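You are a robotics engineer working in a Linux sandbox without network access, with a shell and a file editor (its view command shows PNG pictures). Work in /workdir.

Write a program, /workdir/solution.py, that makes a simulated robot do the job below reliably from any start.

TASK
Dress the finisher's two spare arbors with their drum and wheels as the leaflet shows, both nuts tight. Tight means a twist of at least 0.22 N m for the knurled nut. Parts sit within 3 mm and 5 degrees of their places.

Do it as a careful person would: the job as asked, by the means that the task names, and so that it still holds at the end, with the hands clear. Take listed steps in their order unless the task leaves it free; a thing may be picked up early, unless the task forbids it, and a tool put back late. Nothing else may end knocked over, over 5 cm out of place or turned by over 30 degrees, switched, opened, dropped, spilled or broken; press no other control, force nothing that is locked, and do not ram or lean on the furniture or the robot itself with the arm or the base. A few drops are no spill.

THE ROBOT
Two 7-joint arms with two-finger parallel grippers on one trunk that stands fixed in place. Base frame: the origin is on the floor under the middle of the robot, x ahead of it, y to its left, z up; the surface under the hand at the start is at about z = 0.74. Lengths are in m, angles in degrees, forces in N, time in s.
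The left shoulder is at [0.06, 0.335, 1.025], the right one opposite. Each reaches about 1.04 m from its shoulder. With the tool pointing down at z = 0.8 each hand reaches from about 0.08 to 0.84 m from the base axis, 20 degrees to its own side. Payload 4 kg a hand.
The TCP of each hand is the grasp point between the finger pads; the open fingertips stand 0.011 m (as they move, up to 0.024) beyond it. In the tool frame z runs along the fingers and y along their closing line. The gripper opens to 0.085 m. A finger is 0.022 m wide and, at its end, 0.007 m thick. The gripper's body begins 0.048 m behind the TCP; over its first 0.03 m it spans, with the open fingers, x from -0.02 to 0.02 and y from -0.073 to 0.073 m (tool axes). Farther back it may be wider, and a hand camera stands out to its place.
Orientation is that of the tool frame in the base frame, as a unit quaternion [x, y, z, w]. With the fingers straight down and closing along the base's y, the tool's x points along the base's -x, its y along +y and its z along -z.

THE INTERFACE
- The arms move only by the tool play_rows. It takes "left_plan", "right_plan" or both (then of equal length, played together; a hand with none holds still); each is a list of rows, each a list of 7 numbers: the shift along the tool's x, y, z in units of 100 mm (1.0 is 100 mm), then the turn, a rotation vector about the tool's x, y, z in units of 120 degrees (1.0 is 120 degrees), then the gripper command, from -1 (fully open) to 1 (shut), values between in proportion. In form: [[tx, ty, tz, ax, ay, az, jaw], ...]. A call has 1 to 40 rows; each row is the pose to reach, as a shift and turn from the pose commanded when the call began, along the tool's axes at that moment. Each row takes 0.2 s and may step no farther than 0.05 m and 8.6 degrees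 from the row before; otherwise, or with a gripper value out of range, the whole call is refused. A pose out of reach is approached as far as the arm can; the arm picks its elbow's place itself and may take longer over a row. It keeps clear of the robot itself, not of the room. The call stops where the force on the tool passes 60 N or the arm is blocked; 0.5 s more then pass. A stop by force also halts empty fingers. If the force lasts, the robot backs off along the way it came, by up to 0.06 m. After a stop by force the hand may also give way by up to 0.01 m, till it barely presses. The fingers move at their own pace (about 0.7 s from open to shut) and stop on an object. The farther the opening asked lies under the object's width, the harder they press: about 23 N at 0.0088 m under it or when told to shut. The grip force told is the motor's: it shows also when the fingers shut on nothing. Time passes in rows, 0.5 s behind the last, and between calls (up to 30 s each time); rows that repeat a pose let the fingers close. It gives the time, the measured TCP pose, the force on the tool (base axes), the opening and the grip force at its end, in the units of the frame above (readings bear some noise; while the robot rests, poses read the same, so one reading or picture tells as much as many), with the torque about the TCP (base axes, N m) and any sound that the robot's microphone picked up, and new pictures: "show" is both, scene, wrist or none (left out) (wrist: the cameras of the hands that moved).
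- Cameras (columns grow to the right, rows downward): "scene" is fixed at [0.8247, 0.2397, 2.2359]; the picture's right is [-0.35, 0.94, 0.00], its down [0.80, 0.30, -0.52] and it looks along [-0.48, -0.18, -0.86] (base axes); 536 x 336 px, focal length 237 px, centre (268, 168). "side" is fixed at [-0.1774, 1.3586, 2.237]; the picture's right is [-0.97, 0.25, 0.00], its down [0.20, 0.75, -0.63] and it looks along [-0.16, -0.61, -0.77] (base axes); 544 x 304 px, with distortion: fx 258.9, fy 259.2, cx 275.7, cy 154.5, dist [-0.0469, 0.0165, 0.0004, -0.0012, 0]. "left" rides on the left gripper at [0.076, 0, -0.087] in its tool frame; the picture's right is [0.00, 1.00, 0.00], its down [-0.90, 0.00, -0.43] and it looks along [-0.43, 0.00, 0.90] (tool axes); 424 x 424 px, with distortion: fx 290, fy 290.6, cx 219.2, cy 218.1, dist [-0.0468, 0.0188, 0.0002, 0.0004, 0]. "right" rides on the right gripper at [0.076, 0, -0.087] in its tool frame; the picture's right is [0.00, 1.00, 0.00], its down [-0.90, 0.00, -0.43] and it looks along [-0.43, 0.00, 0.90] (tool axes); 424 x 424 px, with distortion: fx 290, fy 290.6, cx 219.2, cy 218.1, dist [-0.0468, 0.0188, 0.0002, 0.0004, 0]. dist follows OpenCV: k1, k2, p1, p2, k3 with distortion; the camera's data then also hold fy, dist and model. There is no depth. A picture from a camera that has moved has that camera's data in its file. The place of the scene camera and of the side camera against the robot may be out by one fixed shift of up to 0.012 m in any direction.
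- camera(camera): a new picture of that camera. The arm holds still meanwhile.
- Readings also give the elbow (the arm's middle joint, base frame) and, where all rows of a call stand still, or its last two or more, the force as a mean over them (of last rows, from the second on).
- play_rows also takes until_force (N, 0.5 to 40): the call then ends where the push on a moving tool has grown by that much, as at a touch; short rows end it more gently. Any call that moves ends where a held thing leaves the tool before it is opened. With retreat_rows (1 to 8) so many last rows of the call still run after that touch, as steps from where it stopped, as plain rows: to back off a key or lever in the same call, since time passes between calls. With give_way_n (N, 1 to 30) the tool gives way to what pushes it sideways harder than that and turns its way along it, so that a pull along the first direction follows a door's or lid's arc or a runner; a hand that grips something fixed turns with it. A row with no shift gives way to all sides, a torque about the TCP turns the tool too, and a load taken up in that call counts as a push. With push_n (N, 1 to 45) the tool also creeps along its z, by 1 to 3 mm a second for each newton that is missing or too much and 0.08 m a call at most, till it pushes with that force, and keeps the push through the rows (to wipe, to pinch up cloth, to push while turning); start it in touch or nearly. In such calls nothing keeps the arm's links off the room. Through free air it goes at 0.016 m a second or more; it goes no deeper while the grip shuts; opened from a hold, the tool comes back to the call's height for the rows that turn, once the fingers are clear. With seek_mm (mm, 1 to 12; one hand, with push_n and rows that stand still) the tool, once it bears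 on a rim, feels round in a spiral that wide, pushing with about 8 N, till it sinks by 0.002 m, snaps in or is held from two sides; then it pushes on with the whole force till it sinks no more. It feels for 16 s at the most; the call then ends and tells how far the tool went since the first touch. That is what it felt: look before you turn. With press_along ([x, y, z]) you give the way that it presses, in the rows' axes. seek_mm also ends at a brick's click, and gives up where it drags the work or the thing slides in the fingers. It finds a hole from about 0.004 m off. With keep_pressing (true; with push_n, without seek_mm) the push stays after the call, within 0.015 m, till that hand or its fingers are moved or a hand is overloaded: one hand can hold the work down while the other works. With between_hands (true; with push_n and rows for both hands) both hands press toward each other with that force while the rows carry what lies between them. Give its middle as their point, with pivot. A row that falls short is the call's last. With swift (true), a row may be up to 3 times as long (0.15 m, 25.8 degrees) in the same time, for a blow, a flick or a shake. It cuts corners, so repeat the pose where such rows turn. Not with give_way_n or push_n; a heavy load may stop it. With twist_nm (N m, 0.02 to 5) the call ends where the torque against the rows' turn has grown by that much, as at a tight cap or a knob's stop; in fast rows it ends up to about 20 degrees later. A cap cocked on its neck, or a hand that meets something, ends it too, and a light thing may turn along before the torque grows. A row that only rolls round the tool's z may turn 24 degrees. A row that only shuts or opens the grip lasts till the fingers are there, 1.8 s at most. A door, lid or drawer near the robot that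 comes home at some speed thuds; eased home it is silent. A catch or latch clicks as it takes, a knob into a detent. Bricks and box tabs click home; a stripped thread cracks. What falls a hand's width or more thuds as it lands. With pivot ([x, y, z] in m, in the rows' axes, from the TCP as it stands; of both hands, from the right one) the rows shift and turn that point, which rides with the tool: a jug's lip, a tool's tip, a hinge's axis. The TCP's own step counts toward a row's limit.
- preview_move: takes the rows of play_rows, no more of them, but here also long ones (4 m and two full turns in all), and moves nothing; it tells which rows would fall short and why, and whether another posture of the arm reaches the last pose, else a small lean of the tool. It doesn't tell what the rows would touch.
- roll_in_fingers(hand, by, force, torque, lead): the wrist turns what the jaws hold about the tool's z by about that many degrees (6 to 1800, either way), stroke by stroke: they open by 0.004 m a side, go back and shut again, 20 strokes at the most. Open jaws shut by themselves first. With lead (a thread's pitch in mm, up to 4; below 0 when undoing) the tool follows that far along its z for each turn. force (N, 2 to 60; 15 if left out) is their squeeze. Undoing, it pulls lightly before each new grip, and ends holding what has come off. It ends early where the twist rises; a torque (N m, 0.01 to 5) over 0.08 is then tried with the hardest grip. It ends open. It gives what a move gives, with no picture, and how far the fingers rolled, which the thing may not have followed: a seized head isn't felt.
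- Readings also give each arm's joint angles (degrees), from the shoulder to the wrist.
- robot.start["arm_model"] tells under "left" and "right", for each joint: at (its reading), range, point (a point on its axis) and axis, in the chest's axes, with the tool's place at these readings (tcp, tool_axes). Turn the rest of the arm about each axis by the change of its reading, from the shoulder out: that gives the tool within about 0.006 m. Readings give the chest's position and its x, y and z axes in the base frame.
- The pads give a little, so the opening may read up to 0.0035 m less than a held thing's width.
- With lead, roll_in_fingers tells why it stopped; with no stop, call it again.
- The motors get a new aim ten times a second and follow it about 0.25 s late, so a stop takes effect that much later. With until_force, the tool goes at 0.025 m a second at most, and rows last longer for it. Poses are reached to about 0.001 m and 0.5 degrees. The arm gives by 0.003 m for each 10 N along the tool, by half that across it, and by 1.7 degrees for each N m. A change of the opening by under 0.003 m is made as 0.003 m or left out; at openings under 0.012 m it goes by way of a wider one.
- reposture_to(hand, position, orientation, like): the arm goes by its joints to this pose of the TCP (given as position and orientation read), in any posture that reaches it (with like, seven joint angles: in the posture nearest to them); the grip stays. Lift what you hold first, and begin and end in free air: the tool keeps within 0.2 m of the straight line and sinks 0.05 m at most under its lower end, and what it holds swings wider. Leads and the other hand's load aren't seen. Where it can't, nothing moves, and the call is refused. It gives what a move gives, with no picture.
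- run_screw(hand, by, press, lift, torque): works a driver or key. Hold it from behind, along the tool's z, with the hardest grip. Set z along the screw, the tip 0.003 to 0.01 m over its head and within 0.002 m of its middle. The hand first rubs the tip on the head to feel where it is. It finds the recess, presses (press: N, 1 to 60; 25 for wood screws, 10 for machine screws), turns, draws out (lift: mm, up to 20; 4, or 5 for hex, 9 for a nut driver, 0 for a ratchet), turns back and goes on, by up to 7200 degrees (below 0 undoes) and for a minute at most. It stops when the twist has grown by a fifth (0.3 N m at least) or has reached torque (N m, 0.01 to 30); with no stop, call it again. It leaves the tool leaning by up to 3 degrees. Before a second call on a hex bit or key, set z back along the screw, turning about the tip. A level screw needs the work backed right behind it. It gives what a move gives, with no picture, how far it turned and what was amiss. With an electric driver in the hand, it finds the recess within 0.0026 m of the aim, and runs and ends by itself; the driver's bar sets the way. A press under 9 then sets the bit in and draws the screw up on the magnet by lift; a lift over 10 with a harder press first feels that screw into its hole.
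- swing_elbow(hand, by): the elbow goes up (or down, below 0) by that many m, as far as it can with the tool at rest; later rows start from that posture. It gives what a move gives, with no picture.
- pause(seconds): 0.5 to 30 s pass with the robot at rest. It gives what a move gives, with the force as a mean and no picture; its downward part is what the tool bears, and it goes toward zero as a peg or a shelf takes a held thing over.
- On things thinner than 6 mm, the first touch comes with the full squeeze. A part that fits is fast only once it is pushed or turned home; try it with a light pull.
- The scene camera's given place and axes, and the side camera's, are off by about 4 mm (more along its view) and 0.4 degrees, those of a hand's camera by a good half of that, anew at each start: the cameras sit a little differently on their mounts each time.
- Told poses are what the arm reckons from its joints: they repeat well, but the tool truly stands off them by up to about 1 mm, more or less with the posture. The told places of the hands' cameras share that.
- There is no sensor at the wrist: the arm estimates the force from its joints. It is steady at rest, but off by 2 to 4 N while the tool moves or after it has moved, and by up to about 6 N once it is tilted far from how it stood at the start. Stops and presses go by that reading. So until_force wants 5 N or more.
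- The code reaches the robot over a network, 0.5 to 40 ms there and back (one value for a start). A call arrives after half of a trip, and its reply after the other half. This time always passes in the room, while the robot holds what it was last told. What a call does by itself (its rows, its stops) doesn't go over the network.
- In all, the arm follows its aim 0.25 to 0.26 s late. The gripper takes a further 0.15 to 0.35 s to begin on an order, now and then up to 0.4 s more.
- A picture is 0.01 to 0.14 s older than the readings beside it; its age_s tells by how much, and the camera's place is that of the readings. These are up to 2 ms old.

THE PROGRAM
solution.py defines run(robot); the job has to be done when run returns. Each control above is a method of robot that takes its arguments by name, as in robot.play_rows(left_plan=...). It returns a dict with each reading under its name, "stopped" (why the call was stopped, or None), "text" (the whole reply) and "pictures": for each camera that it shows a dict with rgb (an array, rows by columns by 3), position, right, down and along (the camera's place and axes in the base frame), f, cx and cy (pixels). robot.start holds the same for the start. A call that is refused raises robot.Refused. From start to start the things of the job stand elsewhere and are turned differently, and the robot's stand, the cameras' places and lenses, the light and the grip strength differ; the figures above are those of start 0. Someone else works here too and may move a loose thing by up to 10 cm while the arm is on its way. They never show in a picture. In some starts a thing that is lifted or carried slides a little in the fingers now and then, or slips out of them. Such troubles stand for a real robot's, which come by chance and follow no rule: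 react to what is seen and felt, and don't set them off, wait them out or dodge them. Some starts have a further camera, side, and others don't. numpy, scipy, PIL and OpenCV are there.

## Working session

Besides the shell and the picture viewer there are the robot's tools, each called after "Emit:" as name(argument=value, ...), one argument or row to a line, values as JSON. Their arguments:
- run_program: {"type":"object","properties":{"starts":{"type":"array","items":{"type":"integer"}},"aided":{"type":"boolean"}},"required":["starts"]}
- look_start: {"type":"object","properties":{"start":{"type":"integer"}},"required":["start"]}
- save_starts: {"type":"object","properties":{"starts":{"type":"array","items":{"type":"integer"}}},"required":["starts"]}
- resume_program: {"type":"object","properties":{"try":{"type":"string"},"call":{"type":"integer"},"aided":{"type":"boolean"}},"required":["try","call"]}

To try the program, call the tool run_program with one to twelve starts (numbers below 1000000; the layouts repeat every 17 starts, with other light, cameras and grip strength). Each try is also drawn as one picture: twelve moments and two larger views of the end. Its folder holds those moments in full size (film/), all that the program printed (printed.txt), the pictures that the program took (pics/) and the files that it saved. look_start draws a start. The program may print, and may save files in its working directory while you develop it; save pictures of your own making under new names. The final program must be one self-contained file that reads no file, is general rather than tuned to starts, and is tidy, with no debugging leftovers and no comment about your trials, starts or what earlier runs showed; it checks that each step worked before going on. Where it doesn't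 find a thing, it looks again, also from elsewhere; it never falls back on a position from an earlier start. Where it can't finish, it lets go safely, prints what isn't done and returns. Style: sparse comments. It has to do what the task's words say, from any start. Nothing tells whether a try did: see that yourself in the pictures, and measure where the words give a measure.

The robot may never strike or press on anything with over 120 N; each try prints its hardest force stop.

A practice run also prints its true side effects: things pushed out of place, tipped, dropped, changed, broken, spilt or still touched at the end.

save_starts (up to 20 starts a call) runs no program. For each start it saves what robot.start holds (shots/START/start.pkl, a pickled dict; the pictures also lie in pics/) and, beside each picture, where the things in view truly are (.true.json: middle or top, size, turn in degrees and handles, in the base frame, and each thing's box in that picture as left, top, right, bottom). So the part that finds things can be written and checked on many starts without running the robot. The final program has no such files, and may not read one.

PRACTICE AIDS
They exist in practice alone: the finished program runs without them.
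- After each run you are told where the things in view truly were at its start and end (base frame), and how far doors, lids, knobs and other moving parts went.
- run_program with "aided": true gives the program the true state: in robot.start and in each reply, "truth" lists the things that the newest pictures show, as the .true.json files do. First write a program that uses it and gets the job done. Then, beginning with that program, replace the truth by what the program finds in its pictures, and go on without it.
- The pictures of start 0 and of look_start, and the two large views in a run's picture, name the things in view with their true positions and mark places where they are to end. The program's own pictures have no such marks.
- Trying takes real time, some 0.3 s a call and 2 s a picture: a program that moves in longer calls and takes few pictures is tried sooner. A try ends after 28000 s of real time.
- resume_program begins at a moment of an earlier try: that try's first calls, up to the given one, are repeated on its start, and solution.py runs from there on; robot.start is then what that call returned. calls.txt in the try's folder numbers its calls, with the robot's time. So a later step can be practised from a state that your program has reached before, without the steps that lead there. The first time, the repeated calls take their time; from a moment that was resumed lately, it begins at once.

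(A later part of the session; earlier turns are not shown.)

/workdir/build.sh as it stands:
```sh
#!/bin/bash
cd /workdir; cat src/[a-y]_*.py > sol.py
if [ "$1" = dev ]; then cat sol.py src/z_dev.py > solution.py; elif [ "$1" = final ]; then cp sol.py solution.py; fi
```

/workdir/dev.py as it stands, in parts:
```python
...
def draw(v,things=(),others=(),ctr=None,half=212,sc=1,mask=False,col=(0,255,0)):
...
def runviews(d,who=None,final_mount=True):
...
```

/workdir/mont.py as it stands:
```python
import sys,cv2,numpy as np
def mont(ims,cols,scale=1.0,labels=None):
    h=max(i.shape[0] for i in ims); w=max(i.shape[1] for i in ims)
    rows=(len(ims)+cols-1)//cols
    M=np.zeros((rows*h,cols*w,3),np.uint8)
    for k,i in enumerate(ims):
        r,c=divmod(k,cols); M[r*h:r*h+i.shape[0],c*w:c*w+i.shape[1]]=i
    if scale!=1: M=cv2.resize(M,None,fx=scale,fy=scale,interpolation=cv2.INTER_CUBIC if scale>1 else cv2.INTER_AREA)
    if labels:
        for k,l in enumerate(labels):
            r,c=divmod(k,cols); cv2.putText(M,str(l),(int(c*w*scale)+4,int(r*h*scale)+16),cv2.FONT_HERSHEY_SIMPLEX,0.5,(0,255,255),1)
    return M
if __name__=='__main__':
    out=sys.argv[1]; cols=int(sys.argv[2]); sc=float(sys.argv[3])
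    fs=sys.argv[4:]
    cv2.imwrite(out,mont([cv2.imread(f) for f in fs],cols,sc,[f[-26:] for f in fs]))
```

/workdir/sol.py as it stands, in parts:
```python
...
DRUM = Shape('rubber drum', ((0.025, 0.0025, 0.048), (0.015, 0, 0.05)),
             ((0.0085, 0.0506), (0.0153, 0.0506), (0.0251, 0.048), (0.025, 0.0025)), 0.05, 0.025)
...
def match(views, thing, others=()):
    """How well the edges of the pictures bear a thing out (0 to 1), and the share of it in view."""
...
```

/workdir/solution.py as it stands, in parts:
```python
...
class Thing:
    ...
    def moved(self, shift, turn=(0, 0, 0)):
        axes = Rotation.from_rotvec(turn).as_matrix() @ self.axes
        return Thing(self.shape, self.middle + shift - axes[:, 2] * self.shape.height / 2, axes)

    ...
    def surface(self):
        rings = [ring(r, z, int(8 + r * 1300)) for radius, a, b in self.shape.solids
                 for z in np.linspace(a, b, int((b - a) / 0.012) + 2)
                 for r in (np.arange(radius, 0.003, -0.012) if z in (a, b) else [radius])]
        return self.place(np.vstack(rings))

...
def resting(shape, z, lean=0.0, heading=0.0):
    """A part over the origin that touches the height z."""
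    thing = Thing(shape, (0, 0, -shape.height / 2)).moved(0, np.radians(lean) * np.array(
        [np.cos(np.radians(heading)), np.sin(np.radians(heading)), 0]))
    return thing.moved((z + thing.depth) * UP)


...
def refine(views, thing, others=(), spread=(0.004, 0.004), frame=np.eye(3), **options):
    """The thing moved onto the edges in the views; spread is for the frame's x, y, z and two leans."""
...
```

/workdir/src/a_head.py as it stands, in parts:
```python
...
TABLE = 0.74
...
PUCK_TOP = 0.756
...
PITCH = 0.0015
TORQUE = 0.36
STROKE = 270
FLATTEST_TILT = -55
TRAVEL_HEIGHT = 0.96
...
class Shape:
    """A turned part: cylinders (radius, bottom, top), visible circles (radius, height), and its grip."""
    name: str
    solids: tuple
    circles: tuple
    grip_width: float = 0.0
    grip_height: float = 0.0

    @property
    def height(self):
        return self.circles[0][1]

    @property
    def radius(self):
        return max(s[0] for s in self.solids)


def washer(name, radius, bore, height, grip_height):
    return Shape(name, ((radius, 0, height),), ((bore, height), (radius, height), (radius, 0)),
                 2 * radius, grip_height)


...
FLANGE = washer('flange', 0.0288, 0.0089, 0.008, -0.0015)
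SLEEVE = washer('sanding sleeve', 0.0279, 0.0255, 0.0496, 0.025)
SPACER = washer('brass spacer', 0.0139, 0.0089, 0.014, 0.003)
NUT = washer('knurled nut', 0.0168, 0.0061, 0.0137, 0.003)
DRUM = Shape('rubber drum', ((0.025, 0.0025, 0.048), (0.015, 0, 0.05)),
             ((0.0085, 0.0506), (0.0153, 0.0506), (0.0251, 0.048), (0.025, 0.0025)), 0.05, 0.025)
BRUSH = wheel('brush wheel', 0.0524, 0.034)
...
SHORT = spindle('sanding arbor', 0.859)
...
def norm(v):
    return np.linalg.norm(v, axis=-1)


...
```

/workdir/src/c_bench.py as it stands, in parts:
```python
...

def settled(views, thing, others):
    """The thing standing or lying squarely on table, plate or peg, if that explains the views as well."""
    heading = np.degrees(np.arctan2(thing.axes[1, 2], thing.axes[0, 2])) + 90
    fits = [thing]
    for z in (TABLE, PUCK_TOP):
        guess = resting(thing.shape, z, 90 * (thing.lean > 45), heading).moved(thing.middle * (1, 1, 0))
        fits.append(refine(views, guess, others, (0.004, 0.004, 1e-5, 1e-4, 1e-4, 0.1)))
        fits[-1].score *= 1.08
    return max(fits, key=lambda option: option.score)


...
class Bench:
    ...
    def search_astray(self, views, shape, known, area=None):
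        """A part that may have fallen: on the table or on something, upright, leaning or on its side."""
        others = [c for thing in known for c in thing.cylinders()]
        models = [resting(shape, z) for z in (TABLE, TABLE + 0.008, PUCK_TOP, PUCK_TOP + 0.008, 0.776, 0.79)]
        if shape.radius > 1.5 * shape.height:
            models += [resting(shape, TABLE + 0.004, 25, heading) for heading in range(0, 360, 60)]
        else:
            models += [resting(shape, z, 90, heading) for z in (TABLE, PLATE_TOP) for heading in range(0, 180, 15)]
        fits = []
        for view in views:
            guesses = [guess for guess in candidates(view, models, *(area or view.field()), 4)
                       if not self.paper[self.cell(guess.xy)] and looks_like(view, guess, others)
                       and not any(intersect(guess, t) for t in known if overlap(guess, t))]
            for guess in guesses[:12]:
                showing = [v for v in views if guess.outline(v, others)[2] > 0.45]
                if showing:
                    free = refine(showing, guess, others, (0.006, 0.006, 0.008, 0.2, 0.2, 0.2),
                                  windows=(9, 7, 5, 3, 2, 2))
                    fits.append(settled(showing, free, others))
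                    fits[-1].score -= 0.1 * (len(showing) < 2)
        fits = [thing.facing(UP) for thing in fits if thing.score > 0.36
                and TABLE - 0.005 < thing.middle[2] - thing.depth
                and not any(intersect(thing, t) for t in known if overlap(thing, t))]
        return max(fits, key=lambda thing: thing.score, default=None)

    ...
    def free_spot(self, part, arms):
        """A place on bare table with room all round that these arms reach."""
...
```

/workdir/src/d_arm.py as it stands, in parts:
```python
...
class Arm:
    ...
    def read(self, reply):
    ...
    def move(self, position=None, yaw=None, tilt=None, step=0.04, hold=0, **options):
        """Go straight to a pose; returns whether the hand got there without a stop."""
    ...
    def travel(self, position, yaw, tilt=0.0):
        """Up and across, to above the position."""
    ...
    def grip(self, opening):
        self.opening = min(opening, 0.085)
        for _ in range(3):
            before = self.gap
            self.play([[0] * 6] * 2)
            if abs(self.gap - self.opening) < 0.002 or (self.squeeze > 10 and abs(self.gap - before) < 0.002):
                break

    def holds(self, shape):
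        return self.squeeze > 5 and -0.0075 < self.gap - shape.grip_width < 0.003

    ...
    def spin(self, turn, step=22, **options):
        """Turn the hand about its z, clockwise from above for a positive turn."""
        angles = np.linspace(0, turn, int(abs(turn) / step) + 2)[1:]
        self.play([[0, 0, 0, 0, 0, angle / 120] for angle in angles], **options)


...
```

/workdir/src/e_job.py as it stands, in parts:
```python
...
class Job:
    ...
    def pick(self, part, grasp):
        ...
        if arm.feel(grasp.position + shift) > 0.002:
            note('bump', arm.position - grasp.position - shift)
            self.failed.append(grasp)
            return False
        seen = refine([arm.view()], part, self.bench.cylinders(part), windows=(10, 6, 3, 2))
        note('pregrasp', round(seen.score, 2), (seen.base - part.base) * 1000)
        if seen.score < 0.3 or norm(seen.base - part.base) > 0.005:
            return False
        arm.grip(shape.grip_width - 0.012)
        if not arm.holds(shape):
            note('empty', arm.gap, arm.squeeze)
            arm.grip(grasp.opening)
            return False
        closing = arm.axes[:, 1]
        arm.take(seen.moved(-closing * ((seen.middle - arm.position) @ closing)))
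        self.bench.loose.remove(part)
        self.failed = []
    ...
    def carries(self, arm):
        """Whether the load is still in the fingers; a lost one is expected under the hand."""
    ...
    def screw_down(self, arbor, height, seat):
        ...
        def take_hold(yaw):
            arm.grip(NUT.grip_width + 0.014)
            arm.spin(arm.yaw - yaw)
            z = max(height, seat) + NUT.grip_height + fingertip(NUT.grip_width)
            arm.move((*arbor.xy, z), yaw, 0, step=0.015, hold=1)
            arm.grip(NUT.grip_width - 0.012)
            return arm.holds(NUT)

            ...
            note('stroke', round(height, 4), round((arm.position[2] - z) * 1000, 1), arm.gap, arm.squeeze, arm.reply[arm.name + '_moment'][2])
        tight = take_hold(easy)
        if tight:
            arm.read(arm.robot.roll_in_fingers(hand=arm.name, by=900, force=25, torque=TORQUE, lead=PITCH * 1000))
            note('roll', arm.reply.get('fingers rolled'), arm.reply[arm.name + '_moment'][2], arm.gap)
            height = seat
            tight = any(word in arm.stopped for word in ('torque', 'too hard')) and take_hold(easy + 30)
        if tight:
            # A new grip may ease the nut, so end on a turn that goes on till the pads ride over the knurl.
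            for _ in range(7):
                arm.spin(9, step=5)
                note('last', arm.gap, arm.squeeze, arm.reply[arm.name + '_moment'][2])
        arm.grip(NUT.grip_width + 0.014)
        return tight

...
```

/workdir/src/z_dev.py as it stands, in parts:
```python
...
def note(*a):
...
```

View /workdir/runs/027_start45/film.png

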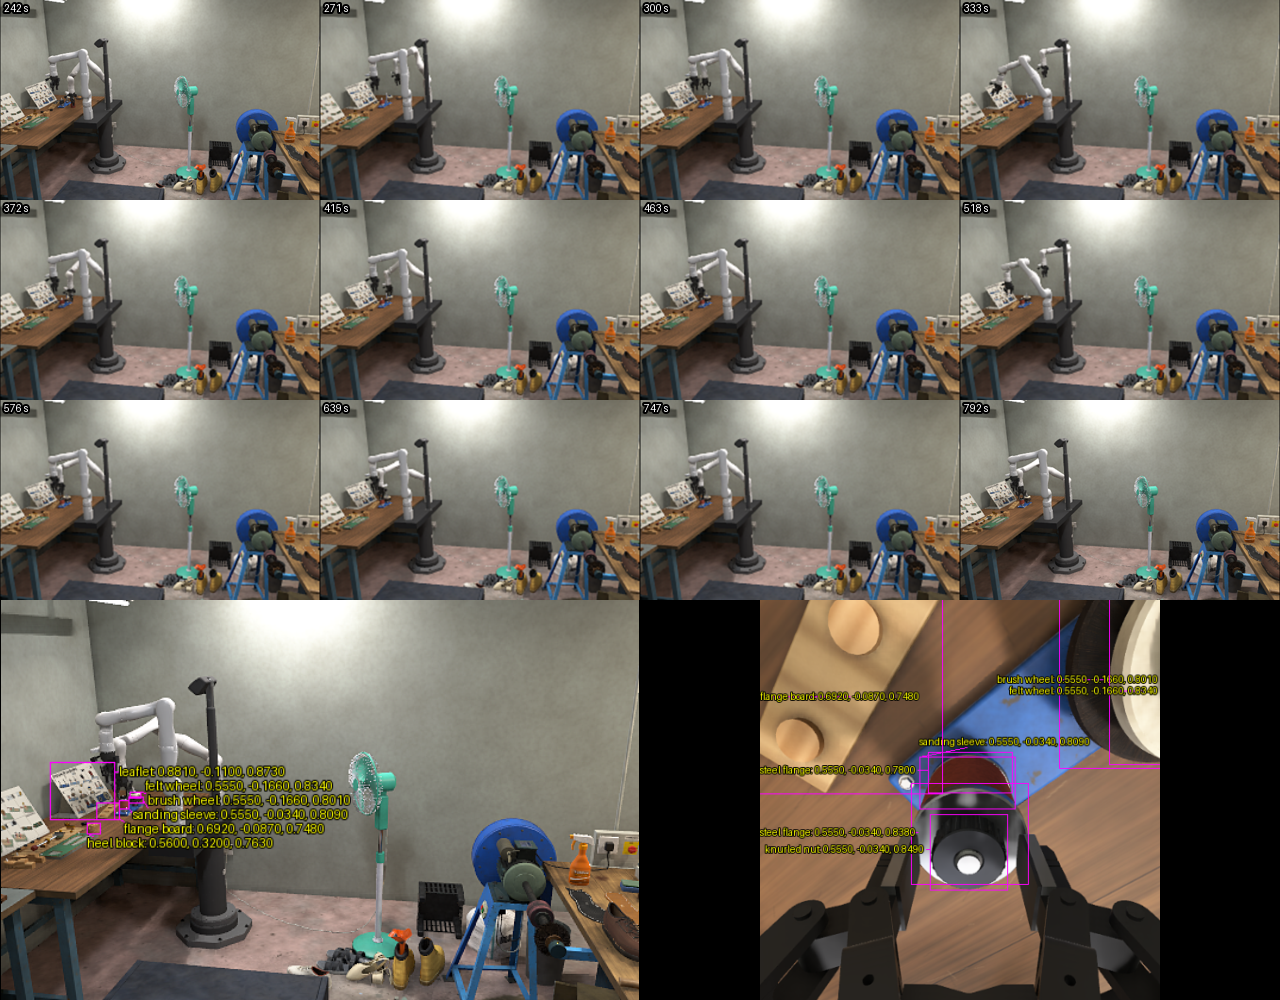

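```bash
cd /workdir && cp -r src src_bak2 && python - <<'EOF'
import re
def sub(f, a, b, n=1):
    s=open(f).read(); assert s.count(a)>=1, (f,a); 
    if n==1: assert s.count(a)==1, (f,a,s.count(a))
    open(f,'w').write(s.replace(a,b))
A='src/a_head.py'
sub(A,"""    grip_height: float = 0.0

""","""    grip_height: float = 0.0
    pinch: float = 0.012

""")
sub(A,"""def washer(name, radius, bore, height, grip_height):
    return Shape(name, ((radius, 0, height),), ((bore, height), (radius, height), (radius, 0)),
                 2 * radius, grip_height)""","""def washer(name, radius, bore, height, grip_height, **options):
    return Shape(name, ((radius, 0, height),), ((bore, height), (radius, height), (radius, 0)),
                 2 * radius, grip_height, **options)""")
sub(A,"SLEEVE = washer('sanding sleeve', 0.0279, 0.0255, 0.0496, 0.025)","SLEEVE = washer('sanding sleeve', 0.0279, 0.0255, 0.0496, 0.025, pinch=0.004)  # a hard grip dents it")
sub(A,"(0.025, 0.0025)), 0.05, 0.025)","(0.025, 0.0025)), 0.05, 0.025, pinch=0.008)")
D='src/d_arm.py'
sub(D,"return self.squeeze > 5 and -0.0075","return self.squeeze > 2 and -0.0075")
E='src/e_job.py'
sub(E,"arm.grip(shape.grip_width - 0.012)","arm.grip(shape.grip_width - shape.pinch)")
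sub(E,"arm.grip(NUT.grip_width - 0.012)","arm.grip(NUT.grip_width - NUT.pinch)")
sub(E,"""            # A new grip may ease the nut, so end on a turn that goes on till the pads ride over the knurl.
            for _ in range(7):
                arm.spin(9, step=5)
                note('last', arm.gap, arm.squeeze, arm.reply[arm.name + '_moment'][2])
""","""            # The wrist reads twists only roughly, so follow up till the pads ride over the knurl.
            arm.spin(64, step=2, twist_nm=FIRM_TORQUE)
            note('last', arm.gap, arm.squeeze, arm.reply[arm.name + '_moment'][2])
""")
sub(A,"TORQUE = 0.36\n","TORQUE = 0.36\nFIRM_TORQUE = 0.6\n")
C='src/c_bench.py'
sub(C,'''def settled(views, thing, others):
    """The thing standing or lying squarely on table, plate or peg, if that explains the views as well."""
    heading = np.degrees(np.arctan2(thing.axes[1, 2], thing.axes[0, 2])) + 90
    fits = [thing]
    for z in (TABLE, PUCK_TOP):
        guess = resting(thing.shape, z, 90 * (thing.lean > 45), heading).moved(thing.middle * (1, 1, 0))
        fits.append(refine(views, guess, others, (0.004, 0.004, 1e-5, 1e-4, 1e-4, 0.1)))
        fits[-1].score *= 1.08
    return max(fits, key=lambda option: option.score)
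''','''def settled(views, thing, others, alone):
    """The thing squarely on table, plate or peg, if that explains the views as well or nothing else bears it."""
    heading = np.degrees(np.arctan2(thing.axes[1, 2], thing.axes[0, 2])) + 90
    fits = []
    for z in (TABLE, PUCK_TOP):
        guess = resting(thing.shape, z, 90 * (thing.lean > 45), heading).moved(thing.middle * (1, 1, 0))
        fits.append(refine(views, guess, others, (0.004, 0.004, 1e-5, 1e-4, 1e-4, 0.1)))
        fits[-1].score *= 1.08
    if alone:
        fits[0].score = max(fits[0].score, 0.85 * thing.score)
        return fits[0]
    return max(fits + [thing], key=lambda option: option.score)
''')
sub(C,'''        fits = []
        for view in views:
            guesses''','''        props = np.vstack([self.clutter] + [thing.surface() for thing in known])[:, :2]
        fits = []
        for view in views:
            guesses''')
sub(C,"fits.append(settled(showing, free, others))","""alone = norm(props - free.xy).min() > max(shape.radius, shape.height / 2) + 0.005
                    fits.append(settled(showing, free, others, alone))""")
EOF
cat >> src/z_dev.py <<'EOF'
# ---- fault injection: FAULTS = [(part name, nth pick of it, height over table, tilt, (x, y) or None)]
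FAULTS = []
_picks = {}
_pick = Job.pick
def _pick2(s, part, grasp):
    ok = _pick(s, part, grasp)
    if not ok: return ok
    name = part.shape.name; _picks[name] = _picks.get(name, 0) + 1
    for n, k, h, tilt, where in FAULTS:
        if (n, k) == (name, _picks[name]):
            arm = grasp.arm
            xy = arm.position[:2]
            if where == 'free': xy = s.bench.free_spot(arm.load, [arm])
            elif where is not None: xy = s.bench.arbors[where[0]].xy + where[1:]
            arm.travel((*xy, 0.96), 180 * arm.side, tilt)
            arm.move((*xy, TABLE + h), 180 * arm.side, tilt, hold=1)
            o = arm.opening; arm.grip(0.085); arm.grip(o)
            note('FAULT', name, xy, h, tilt)
            return s.carries(arm)
    return ok
Job.pick = _pick2
EOF
./build.sh dev && cat >> solution.py <<'EOF'
FAULTS += [('rubber drum', 1, 0.09, -50, 'free'), ('sanding sleeve', 1, 0.09, -50, 'free'), ('brass spacer', 1, 0.07, -55, 'free'),
           ('knurled nut', 1, 0.10, -55, 'free'), ('flange', 1, 0.2, 0, (SHORT, 0.04, 0.0)), ('felt wheel', 1, 0.12, -30, 'free')]
EOF
python -c "import ast;ast.parse(open('solution.py').read())"
```

```text
(no output)
```

Emit:
run_program(
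  starts=[41,38,40],
  aided=true,
)

```text
start 41: the program ran to its end; ended at 690 s after 379 calls; force stops 0; side effects: none; picture: runs/028_start41/film.png
truly, at the start (base frame, m): steel flange middle [0.703, 0.085, 0.76], turned -100.0 degrees; rubber drum middle [0.474, -0.153, 0.765], turned 2.0 degrees; sanding sleeve middle [0.407, 0.091, 0.765], turned 160.0 degrees; steel flange middle [0.687, -0.004, 0.76], turned -100.0 degrees; steel flange middle [0.671, -0.092, 0.76], turned -100.0 degrees; brush wheel middle [0.504, -0.389, 0.757], turned -131.0 degrees; brass spacer middle [0.673, 0.159, 0.747], turned -79.0 degrees; felt wheel middle [0.731, -0.379, 0.756], turned 10.0 degrees; steel flange middle [0.655, -0.181, 0.76], turned -100.0 degrees; knurled nut middle [0.812, 0.188, 0.747], turned -67.0 degrees; knurled nut middle [0.572, 0.094, 0.747], turned 116.0 degrees; heel block middle [0.56, 0.32, 0.763], turned -90.0 degrees; brass keeper middle [0.7, 0.31, 0.759], turned -90.0 degrees
truly, at the end (base frame, m): steel flange middle [0.703, 0.085, 0.76], turned -100.0 degrees; rubber drum middle [0.41, -0.026, 0.764], turned -86.0 degrees; sanding sleeve middle [0.407, 0.091, 0.765], turned 160.0 degrees; steel flange middle [0.35, -0.147, 0.744], turned -79.0 degrees; brush wheel middle [0.504, -0.389, 0.757], turned -131.0 degrees; felt wheel middle [0.731, -0.379, 0.756], turned 10.0 degrees; steel flange middle [0.555, -0.166, 0.78], turned 12.0 degrees; heel block middle [0.56, 0.32, 0.763], turned -90.0 degrees
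Stopped: the rubber drum does not go on the sanding arbor
Not done: rubber drum on the sanding arbor
Not done: sanding sleeve on the sanding arbor
Not done: brush wheel on the polishing arbor
Not done: brass spacer on the polishing arbor
Not done: felt wheel on the polishing arbor
Not done: flange on the sanding arbor
Not done: flange on the polishing arbor
Not done: knurled nut on the sanding arbor
Not done: knurled nut on the polishing arbor
t 690 calls 379 cpu 121

start 38: the program ran to its end; ended at 743 s after 398 calls; force stops 0; side effects: none; picture: runs/028_start38/film.png
truly, at the start (base frame, m): steel flange middle [0.663, 0.099, 0.76], turned -76.0 degrees; rubber drum middle [0.463, 0.309, 0.765], turned -149.0 degrees; sanding sleeve middle [0.58, 0.206, 0.765], turned 86.0 degrees; steel flange middle [0.685, 0.012, 0.76], turned -76.0 degrees; steel flange middle [0.707, -0.076, 0.76], turned -76.0 degrees; brush wheel middle [0.503, -0.242, 0.757], turned 88.0 degrees; brass spacer middle [0.653, 0.278, 0.747], turned -176.0 degrees; felt wheel middle [0.677, -0.348, 0.756], turned -101.0 degrees; steel flange middle [0.729, -0.163, 0.76], turned -76.0 degrees; knurled nut middle [0.459, 0.044, 0.747], turned -156.0 degrees; knurled nut middle [0.74, 0.242, 0.747], turned 127.0 degrees; heel block middle [0.56, 0.37, 0.763], turned -90.0 degrees; brass keeper middle [0.7, 0.36, 0.759], turned -90.0 degrees; thumb nut middle [0.665, 0.41, 0.753], turned -90.0 degrees; toe link middle [0.7, 0.46, 0.759], turned -90.0 degrees; thumb nut middle [0.73, 0.41, 0.753], turned -90.0 degrees
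truly, at the end (base frame, m): steel flange middle [0.351, 0.079, 0.744], turned -56.0 degrees; rubber drum middle [0.398, -0.053, 0.765], turned -95.0 degrees; sanding sleeve middle [0.58, 0.206, 0.765], turned 86.0 degrees; steel flange middle [0.555, -0.116, 0.78], turned -109.0 degrees; steel flange middle [0.555, 0.016, 0.78], turned -87.0 degrees; brush wheel middle [0.503, -0.242, 0.757], turned 88.0 degrees; felt wheel middle [0.677, -0.348, 0.756], turned -101.0 degrees; steel flange middle [0.729, -0.163, 0.76], turned -76.0 degrees; knurled nut middle [0.74, 0.242, 0.747], turned 127.0 degrees; heel block middle [0.56, 0.37, 0.763], turned -90.0 degrees
Stopped: the rubber drum does not go on the sanding arbor
Not done: rubber drum on the sanding arbor
Not done: sanding sleeve on the sanding arbor
Not done: brush wheel on the polishing arbor
Not done: brass spacer on the polishing arbor
Not done: felt wheel on the polishing arbor
Not done: flange on the sanding arbor
Not done: flange on the polishing arbor
Not done: knurled nut on the sanding arbor
Not done: knurled nut on the polishing arbor
t 743 calls 398 cpu 141

start 40: the program ran to its end; ended at 775 s after 475 calls; force stops 0; side effects: arbor drum is still touched; picture: runs/028_start40/film.png
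truly, at the start (base frame, m): steel flange middle [0.711, 0.008, 0.76], turned -90.0 degrees; rubber drum middle [0.465, -0.034, 0.765], turned 133.0 degrees; sanding sleeve middle [0.567, 0.078, 0.765], turned 18.0 degrees; steel flange middle [0.711, -0.082, 0.76], turned -90.0 degrees; steel flange middle [0.711, -0.172, 0.76], turned -90.0 degrees; brush wheel middle [0.526, -0.274, 0.757], turned 30.0 degrees; brass spacer middle [0.702, 0.076, 0.747], turned -131.0 degrees; felt wheel middle [0.673, -0.372, 0.756], turned 82.0 degrees; steel flange middle [0.71, -0.262, 0.76], turned -90.0 degrees; knurled nut middle [0.64, -0.028, 0.747], turned 93.0 degrees; knurled nut middle [0.517, 0.173, 0.747], turned -42.0 degrees; heel block middle [0.56, 0.32, 0.763], turned -90.0 degrees; flange board middle [0.711, -0.127, 0.748], turned -90.0 degrees
truly, at the end (base frame, m): steel flange middle [0.352, 0.005, 0.744], turned -51.0 degrees; rubber drum middle [0.387, -0.114, 1.125], turned 37.0 degrees; sanding sleeve middle [0.567, 0.078, 0.765], turned 18.0 degrees; steel flange middle [0.555, -0.034, 0.78], turned -112.0 degrees; steel flange middle [0.63, -0.06, 0.744], turned -173.0 degrees; brush wheel middle [0.526, -0.274, 0.757], turned 30.0 degrees; brass spacer middle [0.702, 0.076, 0.747], turned -131.0 degrees; felt wheel middle [0.673, -0.372, 0.756], turned 82.0 degrees; steel flange middle [0.555, -0.166, 0.78], turned -99.0 degrees; knurled nut middle [0.662, -0.026, 0.747], turned 106.0 degrees; knurled nut middle [0.517, 0.173, 0.747], turned -42.0 degrees; heel block middle [0.56, 0.32, 0.763], turned -90.0 degrees; thumb nut middle [0.665, 0.36, 0.753], turned -90.0 degrees
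Stopped: the right arm finds no working posture
)
    ~~~~~~~~~~^^
  File "solution.py", line 1341, in finish
    self.put_down(arm)
    ~~~~~~~~~~~~~^^^^^
  File "solution.py", line 1139, in put_down
    if not (self.carry(arm, arm.travel, position, yaw, tilt)
            ~~~~~~~~~~^^^^^^^^^^^^^^^^^^^^^^^^^^^^^^^^^^^^^^
  File "solution.py", line 1105, in carry
    arrived = move(*pose, **options)
  File "solution.py", line 791, in travel
    self.unfold()
    ~~~~~~~~~~~^^
  File "solution.py", line 817, in unfold
    raise Failure(f'the {self.name} arm finds no working posture')
<run_path>.Failure: the right arm finds no working posture

t 775 calls 475 cpu 109
```

```bash
cd /workdir; for s in 41 38; do echo == $s; grep -v -E " (load|down|pregrasp) " runs/028_start$s/log.txt | cut -c1-150 | head -48; done
```

```text
== 41
   64 #37 fetch flange [0.6545 -0.1816 0.7560] 0 right -116 0 0.0114
   79 #42 track 0.82 [0.4 1.2 0.0]
   96 #53 FAULT flange [0.6 -0.0] 0.2 0
   97 #54 LOST flange [0.5958 -0.0342 0.9399]
  102 #60 hunt flange [0.6142 0.0169 0.7489] 20 0.73 err -0.5 -0.0 -0.3 tilt 20
  102 #60 fetch flange [0.6142 0.0169 0.7489] 20 right -178 0 0.011
  108 #63 track 0.9 [0.0205 -0.0817 0.0000]
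  132 #78 fetch flange [0.6706 -0.0923 0.7560] 0 right -108 0 0.014
  138 #82 track 0.78 [0.3 0.2 0.0]
  169 #102 on flange 0.88 [0.2 0.2 -1.4] 0.1 err 0.4 -0.0 -1.4 tilt 0
  169 #102 fetch flange [0.6885 -0.0046 0.7560] 0 left 102 -12 0.0122
  197 #116 track 0.89 [1.9 2.1 0.0]
  220 #132 fetch flange [0.4150 -0.0350 0.7400] 0 right -140 0 0.0365
  230 #136 track 0.88 [-0.5 -0.2 0.0]
  261 #156 on flange 0.9 [-0.2 0.2 -1.5] 0.2 err -0.2 0.2 -1.5 tilt 0
  261 #156 fetch rubber drum [0.4741 -0.1533 0.7400] 0 right -156 0 0.0162
  266 #160 track 0.87 [-29.6 -50.9 -0.0]
  266 #160 fetch rubber drum [0.4445 -0.2041 0.7400] 0 right -181 0 0.0157
  271 #164 track 0.86 [-16.0 -28.6 0.0]
  271 #164 fetch rubber drum [0.4285 -0.2327 0.7400] 0 right -164 0 0.035
  275 #168 track 0.84 [0.2 0.4 0.0]
  297 #179 FAULT rubber drum [0.4 -0.0] 0.09 -50
  298 #180 LOST rubber drum [0.4194 -0.0299 0.8289]
  306 #187 hunt rubber drum [0.4079 -0.0014 0.7650] 90 0.51 err -0.1 -0.6 1.0 tilt 90
  306 #187 fetch rubber drum [0.4120 -0.0518 0.7650] 90 right -89 20 0.0322
  317 #191 track None
  325 #197 hunt rubber drum [0.4087 -0.0010 0.7650] 90 0.46 err 0.7 -0.2 1.0 tilt 90
  325 #197 fetch rubber drum [0.4127 -0.0515 0.7650] 90 right -89 20 0.0322
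  337 #201 track None
  344 #207 hunt rubber drum [0.4084 -0.0012 0.7650] 90 0.49 err 0.8 -0.4 1.0 tilt 90
  344 #207 fetch rubber drum [0.4131 -0.0516 0.7650] 90 right -89 20 0.0322
  354 #210 track None
  362 #216 hunt rubber drum [0.4084 -0.0012 0.7650] 90 0.47 err 0.8 -0.4 1.0 tilt 90
  362 #216 fetch rubber drum [0.4132 -0.0515 0.7650] 90 right -89 20 0.0322
  372 #219 track None
  380 #225 hunt rubber drum [0.4086 -0.0012 0.7650] 90 0.48 err 0.8 -0.4 1.0 tilt 90
  380 #225 fetch rubber drum [0.4129 -0.0516 0.7650] 90 right -89 20 0.0322
  391 #229 track None
  398 #235 hunt rubber drum [0.4085 -0.0013 0.7650] 90 0.48 err 0.7 -0.5 1.0 tilt 90
  398 #235 fetch rubber drum [0.4128 -0.0517 0.7650] 90 right -89 20 0.0322
  409 #238 track None
  417 #244 hunt rubber drum [0.4085 -0.0012 0.7650] 90 0.48 err 0.7 -0.4 1.0 tilt 90
  417 #244 fetch rubber drum [0.4130 -0.0516 0.7650] 90 right -89 20 0.0322
  428 #247 track None
  435 #253 hunt rubber drum [0.4085 -0.0013 0.7650] 90 0.46 err 0.5 -0.5 1.0 tilt 90
  435 #253 fetch rubber drum [0.4126 -0.0517 0.7650] 90 right -89 20 0.0322
  446 #256 track None
  454 #262 hunt rubber drum [0.4129 -0.0517 0.7650] 90 0.47 err 0.9 -0.5 1.0 tilt 90
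== 38
   63 #36 fetch flange [0.6866 0.0107 0.7560] 0 left 123 0 0.0119
  100 #50 track 0.9 [-2.4 1.6 0.0]
  114 #60 ! play None {'heard': 'thud'}
  116 #61 FAULT flange [0.6 0.0] 0.2 0
  117 #62 LOST flange [0.5956 0.0166 0.9406]
  127 #69 hunt flange [0.6163 0.0226 0.7498] 18 0.79 err 0.6 -0.4 0.6 tilt 19
  127 #69 fetch flange [0.6163 0.0226 0.7498] 18 left 191 12 0.0055
  140 #73 track 0.94 [-2.3 0.0 0.0]
  163 #89 fetch flange [0.6644 0.0981 0.7560] 0 left 119 0 0.0133
  169 #92 track 0.89 [-2.3 1.3 0.0]
  190 #106 fetch flange [0.7088 -0.0760 0.7560] 0 right -168 0 0.0106
  199 #110 track 0.8 [-0.5 -0.0 0.0]
  229 #130 on flange 0.86 [0.4802 -0.1363 -0.6888] 0.3 err 0.8 -0.1 -0.7 tilt 0
  229 #130 fetch flange [0.4050 -0.0600 0.7400] 0 right -141 0 0.0607
  235 #134 track 0.88 [2.0 -0.8 0.0]
  264 #154 on flange 0.89 [-0.0 0.0 -2.6] 0.6 err 0.3 0.1 -2.6 tilt 0
  264 #154 fetch rubber drum [0.4649 0.3087 0.7400] 0 left 176 0 0.0602
  274 #159 track 0.77 [-2.2 0.5 0.0]
  294 #171 FAULT rubber drum [0.4 -0.1] 0.09 -50
  294 #172 LOST rubber drum [0.4049 -0.0538 0.8296]
  306 #180 hunt rubber drum [0.4006 -0.0276 0.7650] 90 0.51 err 0.8 0.1 0.0 tilt 90
  306 #180 fetch rubber drum [0.4006 -0.0276 0.7650] 90 right -90 20 0.0612
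  316 #183 track None
  324 #189 hunt rubber drum [0.3975 -0.0783 0.7650] 90 0.47 err 1.5 -0.1 0.0 tilt 90
  324 #189 fetch rubber drum [0.4015 -0.0279 0.7650] 90 right -90 20 0.0614
  336 #193 track None
  344 #199 hunt rubber drum [0.4017 -0.0279 0.7650] 90 0.45 err 1.6 -0.2 0.0 tilt 90
  344 #199 fetch rubber drum [0.4017 -0.0279 0.7650] 90 right -90 20 0.0615
  354 #202 track None
  362 #208 hunt rubber drum [0.4016 -0.0279 0.7650] 90 0.47 err 1.7 -0.1 -0.0 tilt 90
  362 #208 fetch rubber drum [0.4016 -0.0279 0.7650] 90 right -90 20 0.0615
  374 #212 track None
  381 #218 hunt rubber drum [0.4015 -0.0278 0.7650] 90 0.46 err 1.3 0.0 -0.0 tilt 90
  381 #218 fetch rubber drum [0.4015 -0.0278 0.7650] 90 right -90 20 0.0613
  392 #221 track None
  400 #227 hunt rubber drum [0.4018 -0.0279 0.7650] 90 0.47 err 1.7 -0.1 -0.0 tilt 90
  400 #227 fetch rubber drum [0.4018 -0.0279 0.7650] 90 right -90 20 0.0615
  411 #231 track None
  419 #237 hunt rubber drum [0.3979 -0.0784 0.7650] 90 0.47 err 1.8 -0.2 -0.0 tilt 90
  419 #237 fetch rubber drum [0.4017 -0.0280 0.7650] 90 right -90 20 0.0616
  431 #241 track None
  438 #247 hunt rubber drum [0.3974 -0.0784 0.7650] 90 0.46 err 1.3 -0.2 -0.0 tilt 90
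  438 #247 fetch rubber drum [0.4013 -0.0279 0.7650] 90 right -90 20 0.0615
  449 #250 track None
  457 #256 hunt rubber drum [0.4014 -0.0277 0.7650] 90 0.47 err 1.8 0.0 0.0 tilt 90
  457 #256 fetch rubber drum [0.4014 -0.0277 0.7650] 90 right -90 20 0.0614
  469 #260 track None
  477 #266 hunt rubber drum [0.3973 -0.0785 0.7650] 90 0.47 err 1.4 -0.3 -0.0 tilt 90
```

```bash
cd /workdir && grep -v -E " (load|down|pregrasp) " runs/028_start40/log.txt | cut -c1-150 | sed -n '1,200p' | awk 'NR<32 || NR>70' | head -75; cat dev.py | head -70
```

```text
   62 #37 fetch flange [0.7112 -0.1720 0.7560] 0 right -106 0 0.0115
   77 #42 track 0.76 [-0.0 0.7 0.0]
   93 #53 FAULT flange [0.6 -0.0] 0.2 0
   94 #54 LOST flange [0.5951 -0.0333 0.9404]
  100 #60 hunt flange [0.7079 -0.0800 0.7648] 3 0.63 err -2.9 1.9 8.8 tilt 0
  100 #60 fetch flange [0.7079 -0.0800 0.7648] 3 right -209 0 0.0082
  106 #63 track None
  112 #68 hunt flange [0.6038 -0.0377 0.7560] 0 0.78 err 0.8 -0.7 3.0 tilt 28
  112 #68 fetch flange [0.6038 -0.0377 0.7560] 0 right -141 0 0.0037
  118 #71 track 0.55 [-0.2 1.4 0.0]
  126 #76 ! play the held thing left the tool; the commanded pose is now the  
  126 #76 empty 0.0452 0.1
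  133 #82 hunt flange [0.6115 -0.0436 0.7560] 0 0.63 err 3.5 -0.6 4.0 tilt 24
  133 #82 fetch flange [0.6115 -0.0436 0.7560] 0 right -152 0 0.0037
  139 #85 track 0.62 [-2.4 1.3 0.0]
  146 #90 empty 0.0456 1.8
  154 #96 hunt flange [0.6146 -0.0465 0.7560] 0 0.68 err 3.6 -0.5 6.0 tilt 22
  154 #96 fetch flange [0.6146 -0.0465 0.7560] 0 right -153 0 0.0037
  160 #99 track 0.6 [-1.1 1.9 0.0]
  170 #108 hunt flange [0.6145 -0.0465 0.7560] 0 0.69 err 3.5 -0.5 6.0 tilt 22
  170 #108 fetch flange [0.6145 -0.0465 0.7560] 0 right -153 0 0.0037
  177 #111 track 0.58 [-1.5 1.1 0.0]
  184 #116 empty 0.0456 1.4
  191 #122 hunt flange [0.6175 -0.0504 0.7560] 0 0.7 err 2.5 -0.4 6.0 tilt 20
  191 #122 fetch flange [0.6175 -0.0504 0.7560] 0 right -153 0 0.0037
  197 #125 track 0.63 [-0.2 1.9 0.0]
  204 #130 empty 0.0456 0.9
  212 #136 hunt flange [0.6196 -0.0534 0.7560] 0 0.71 err 2.6 -0.4 7.0 tilt 19
  212 #136 fetch flange [0.6196 -0.0534 0.7560] 0 right -193 0 0.0043
  218 #139 track 0.6 [-0.0 -1.0 0.0]
  224 #143 empty 0.0456 0.7
  549 #353 ! play None {'right hand out of reach, approached as f': 'row 1 (row 1: joint 4, 6 at its end (1 is at the shoulder); short by 0.02 m and 1
  553 #357 hunt rubber drum [0.3776 -0.1160 0.7650] 90 0.51 err 0.2 0.3 0.0 tilt 90
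  553 #357 fetch rubber drum [0.3788 -0.0654 0.7650] 90 right -92 20 0.0543
  568 #361 track None
  575 #367 hunt rubber drum [0.3795 -0.0654 0.7650] 90 0.43 err 1.0 0.3 -0.0 tilt 90
  575 #367 fetch rubber drum [0.3795 -0.0654 0.7650] 90 right -93 20 0.0543
  587 #371 track None
  595 #377 hunt rubber drum [0.3797 -0.0649 0.7650] 90 0.44 err 1.2 0.8 0.0 tilt 90
  595 #377 fetch rubber drum [0.3797 -0.0649 0.7650] 90 right -93 20 0.0538
  607 #381 track None
  616 #387 hunt rubber drum [0.3794 -0.0657 0.7650] 90 0.41 err 0.9 -0.0 -0.0 tilt 90
  616 #387 fetch rubber drum [0.3794 -0.0657 0.7650] 90 right -93 20 0.0546
  628 #391 track None
  636 #397 hunt rubber drum [0.3791 -0.0657 0.7650] 90 0.4 err 0.5 -0.0 -0.0 tilt 90
  636 #397 fetch rubber drum [0.3791 -0.0657 0.7650] 90 right -93 20 0.0546
  648 #401 track None
  656 #407 hunt rubber drum [0.3795 -0.0657 0.7650] 90 0.39 err 0.7 0.0 -0.0 tilt 90
  656 #407 fetch rubber drum [0.3795 -0.0657 0.7650] 90 right -93 20 0.0545
  668 #411 track None
  676 #417 hunt rubber drum [0.3792 -0.0658 0.7650] 90 0.4 err 0.5 -0.1 -0.0 tilt 90
  676 #417 fetch rubber drum [0.3792 -0.0658 0.7650] 90 right -93 20 0.0546
  688 #421 track None
  696 #427 hunt rubber drum [0.3791 -0.0656 0.7650] 90 0.4 err 0.6 0.1 -0.0 tilt 90
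  696 #427 fetch rubber drum [0.3791 -0.0656 0.7650] 90 right -93 20 0.0545
  708 #431 track None
  716 #437 hunt rubber drum [0.3792 -0.0655 0.7650] 90 0.39 err 0.7 0.2 -0.0 tilt 90
  716 #437 fetch rubber drum [0.3792 -0.0655 0.7650] 90 right -93 20 0.0543
  728 #441 track None
  736 #447 hunt rubber drum [0.3533 -0.0905 0.7650] 90 0.43 err 0.6 -0.1 0.0 tilt 90
  736 #447 fetch rubber drum [0.3533 -0.0905 0.7650] 90 right -183 20 0.0339
  746 #451 track 0.84 [0.1 0.4 0.0]
  764 #461 ! play None {'right hand out of reach, approached as f': 'row 11 (row 11: joint 4 at its end (1 is at the shoulder); short by 0.003 m and 5
  764 #462 REFUSED reposture_to it found no way there; nothing moved
  766 #464 REFUSED reposture_to it found no way there; nothing moved
  767 #466 REFUSED reposture_to it found no way there; nothing moved
  772 #469 ! play None {'right hand out of reach, approached as f': 'row 3 (row 3: joint 4 at its end (1 is at the shoulder); short by 0.028 m and 3.0
  772 #470 REFUSED reposture_to it found no way there; nothing moved
  773 #472 REFUSED reposture_to it found no way there; nothing moved
  774 #474 REFUSED reposture_to it found no way there; nothing moved
  775 #475 Traceback (most recent call last): |   File "solution.py", line 1410, in run |     try: _run(_Robot(robot)) |          ~~~~^^^^^^^^^^^^^^^ 
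import pickle, numpy as np, cv2, glob
from mont import mont
def rec(s):
    return pickle.load(open(glob.glob(f'/workdir/runs/011_start{s}/rec.pkl')[0],'rb'))
from sol import *
import sol, json, time
np.set_printoptions(precision=4,suppress=True,linewidth=200)
def views(s,tag):
    out=[]
    for t,p,tr,o in rec(s):
        if t==tag:
            for h,c in p.items():
                v=View(c,np.array(o[h+'_position']),Rotation.from_quat(o[h+'_orientation']).as_matrix(),o[h+'_finger_gap'],np.zeros(6)); v.o=o; v.truth=tr; out.append(v)
    return out
NAMES={'steel flange':FLANGE,'rubber drum':DRUM,'sanding sleeve':SLEEVE,'brush wheel':BRUSH,'felt wheel':FELT,'brass spacer':SPACER,'knurled nut':NUT}
def truth(vs):
    T={}
    for v in vs:
        for t in v.truth:
            if t['name'] in NAMES: T[(t['name'],round(t['centre'][0],2),round(t['centre'][1],2))]=Thing(NAMES[t['name']],(*t['centre'][:2],t['foot_top_z'][0]))
    return list(T.values())
def draw(v,things=(),others=(),ctr=None,half=212,sc=1,mask=False,col=(0,255,0)):
    u=np.array([212,212.]) if ctr is None else v.project(np.array(ctr,float))
    M=np.array([[sc,0,sc*(half-u[0])],[0,sc,sc*(half-u[1])]])
    im=v.rgb[...,::-1].copy()
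    if mask: im[v.open==0]=im[v.open==0]*0.8+(0,0,70)
    im=np.clip(cv2.warpAffine(im,M,(int(2*half*sc),)*2,flags=cv2.INTER_CUBIC),0,255).astype(np.uint8)
    for t in things:
        p=t.outline(v,others)[0]
        for q in v.project(t.place(p))@M[:,:2].T+M[:,2]: cv2.circle(im,(int(q[0]*16),int(q[1]*16)),10,col,-1,cv2.LINE_AA,4)
    return im
import os
from cam import load as _load
BYNAME={s.name:s for s in PARTS}
def runviews(d,who=None,final_mount=True):
    d=glob.glob(f'/workdir/runs/{d}*')[0]; R=pickle.load(open(d+'/rec.pkl','rb'))
    files={}
    for f in sorted(glob.glob(d+'/pics/*_left.png')+glob.glob(d+'/pics/*_right.png'))[2:]: files[len(files)]=f
    out=[]
    for k,r in enumerate(R['rec']):
        if who and r['who'] not in who: continue
        c=_load(files[k]); assert norm(c['position']-r['eye'])<0.001,(k,files[k])
        v=View(c,r['position'],r['axes'],r['gap'],R['mounts'][r['hand']=='right']); v.r=r; v.truth=r['truth']; v.arbors=[Thing(s,b) for s,b in zip((SHORT,TALL),R['arbors'])]; v.file=files[k]
        v.load=r['load'] and Thing(BYNAME[r['load'][0]],r['position']+r['axes']@r['load'][1],r['axes']@r['load'][2])
        out.append(v)
    return out
def true_things(v):
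    return [Thing(NAMES[t['name']],np.array(t['centre'])-(0,0,NAMES[t['name']].height/2),score=t['tilt']) for t in v.truth if t['name'] in NAMES]
def true_near(v,p): return min(true_things(v),key=lambda t:norm(t.middle-p))
```

```bash
cd /workdir && ./build.sh && cat > t11.py <<'EOF'
from dev import *
ims=[]
for run,n0 in (('028_start41',187),('028_start38',180)):
    vs=[v for v in runviews(run,('hunt','track')) if n0-4<=v.r['n']<=n0+5]
    h=[v for v in vs if v.r['who']=='hunt']; t=[v for v in vs if v.r['who']=='track'][-1]
    T=[x for x in t.truth if x['name']=='rubber drum'][0]; print(T,[v.r['n'] for v in vs])
    fits=[refine(h,resting(DRUM,TABLE,90,hd).moved((*T['centre'][:2],0)),(),(0.004,0.004,1e-5,1e-4,1e-4,0.1)) for hd in range(0,180,15)]
    b=max(fits,key=lambda f:f.score); print(b.score,b.middle,b.axes[:,2], match([t],b), refine([t],b).score)
    for v in h+[t]: ims.append(draw(v,[b],ctr=b.middle,half=80,sc=3))
cv2.imwrite('v/a.png',mont(ims,3))
EOF
python t11.py
```

```text
{'name': 'rubber drum', 'centre': [0.41, -0.026, 0.764], 'size': [0.05, 0.05, 0.05], 'yaw': -86.0, 'tilt': 90, 'foot_top_z': [0.734, 0.795]} [185, 187, 191]
0.5162081 [ 0.4095 -0.0267  0.765 ] [ 0.9955  0.0945 -0.    ] (np.float32(0.42744058), np.float64(1.0)) 0.49208078
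{'name': 'rubber drum', 'centre': [0.398, -0.053, 0.765], 'size': [0.05, 0.05, 0.05], 'yaw': -95.0, 'tilt': 90, 'foot_top_z': [0.73, 0.8]} [178, 180, 183]
0.5057153 [ 0.3987 -0.053   0.765 ] [ 0.9974 -0.0726 -0.    ] (np.float32(0.4274059), np.float64(1.0)) 0.4468497
```

View /workdir/v/a.png

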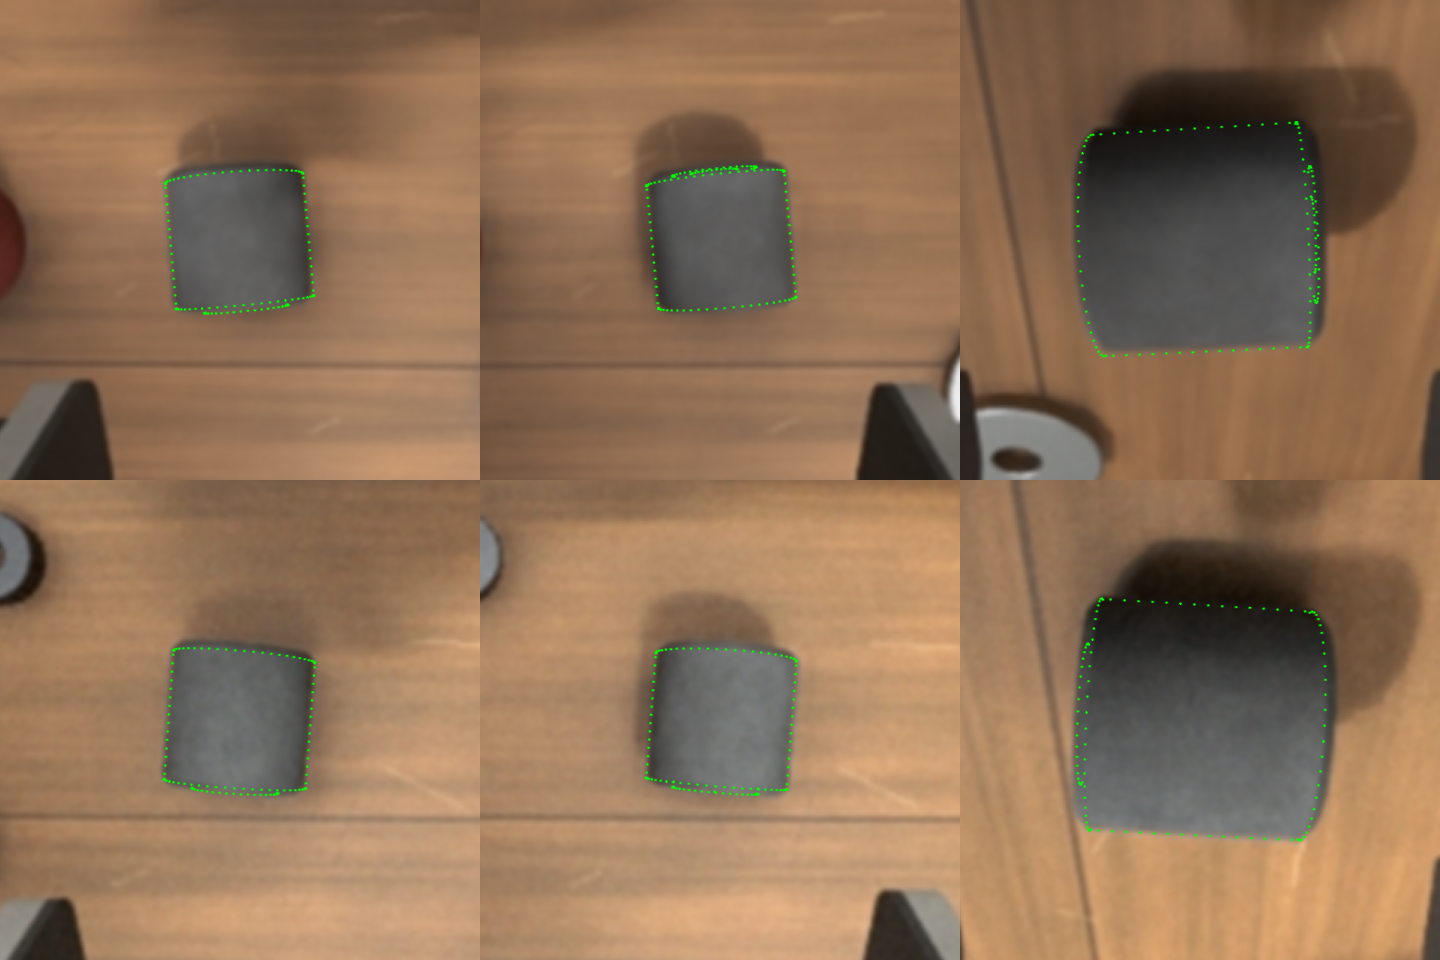

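```bash
cd /workdir && cat > t11.py <<'EOF'
from dev import *
ims=[]
def big(v,c,half,sc):
    im=draw(v,[],ctr=c,half=half,sc=sc).astype(np.float32)
    return np.clip(255*(im/255)**0.6,0,255).astype(np.uint8)
vs=runviews('028_start40',('track','pick','inspect_load','hunt'))
for v in vs:
    T=[x for x in v.truth if x['name']=='rubber drum']
    if T and v.r['who']!='hunt' and norm(np.array(T[0]['centre'][:2])-v.r['position'][:2])<0.06: print(v.r['n'],v.r['who'],T[0]['tilt'],end='; ')
for v in vs:
    if v.r['n'] in (451,455,454,456) or (v.r['who']=='pick' and 'drum' in str([x['name'] for x in v.truth if norm(np.array(x['centre'][:2])-v.r['position'][:2])<0.02])):
        T=[x for x in v.truth if x['name']=='rubber drum'][0]
        ims.append(big(v,T['centre'],100,2.5))
cv2.imwrite('v/a.png',mont(ims,3))
EOF
python t11.py
```

```text
339 track 0; 343 pick 0; 361 track 90; 371 track 90; 381 track 90; 391 track 90; 401 track 90; 411 track 90; 421 track 90; 431 track 90; 441 track 90; 451 track 90; 455 pick 90; 
```

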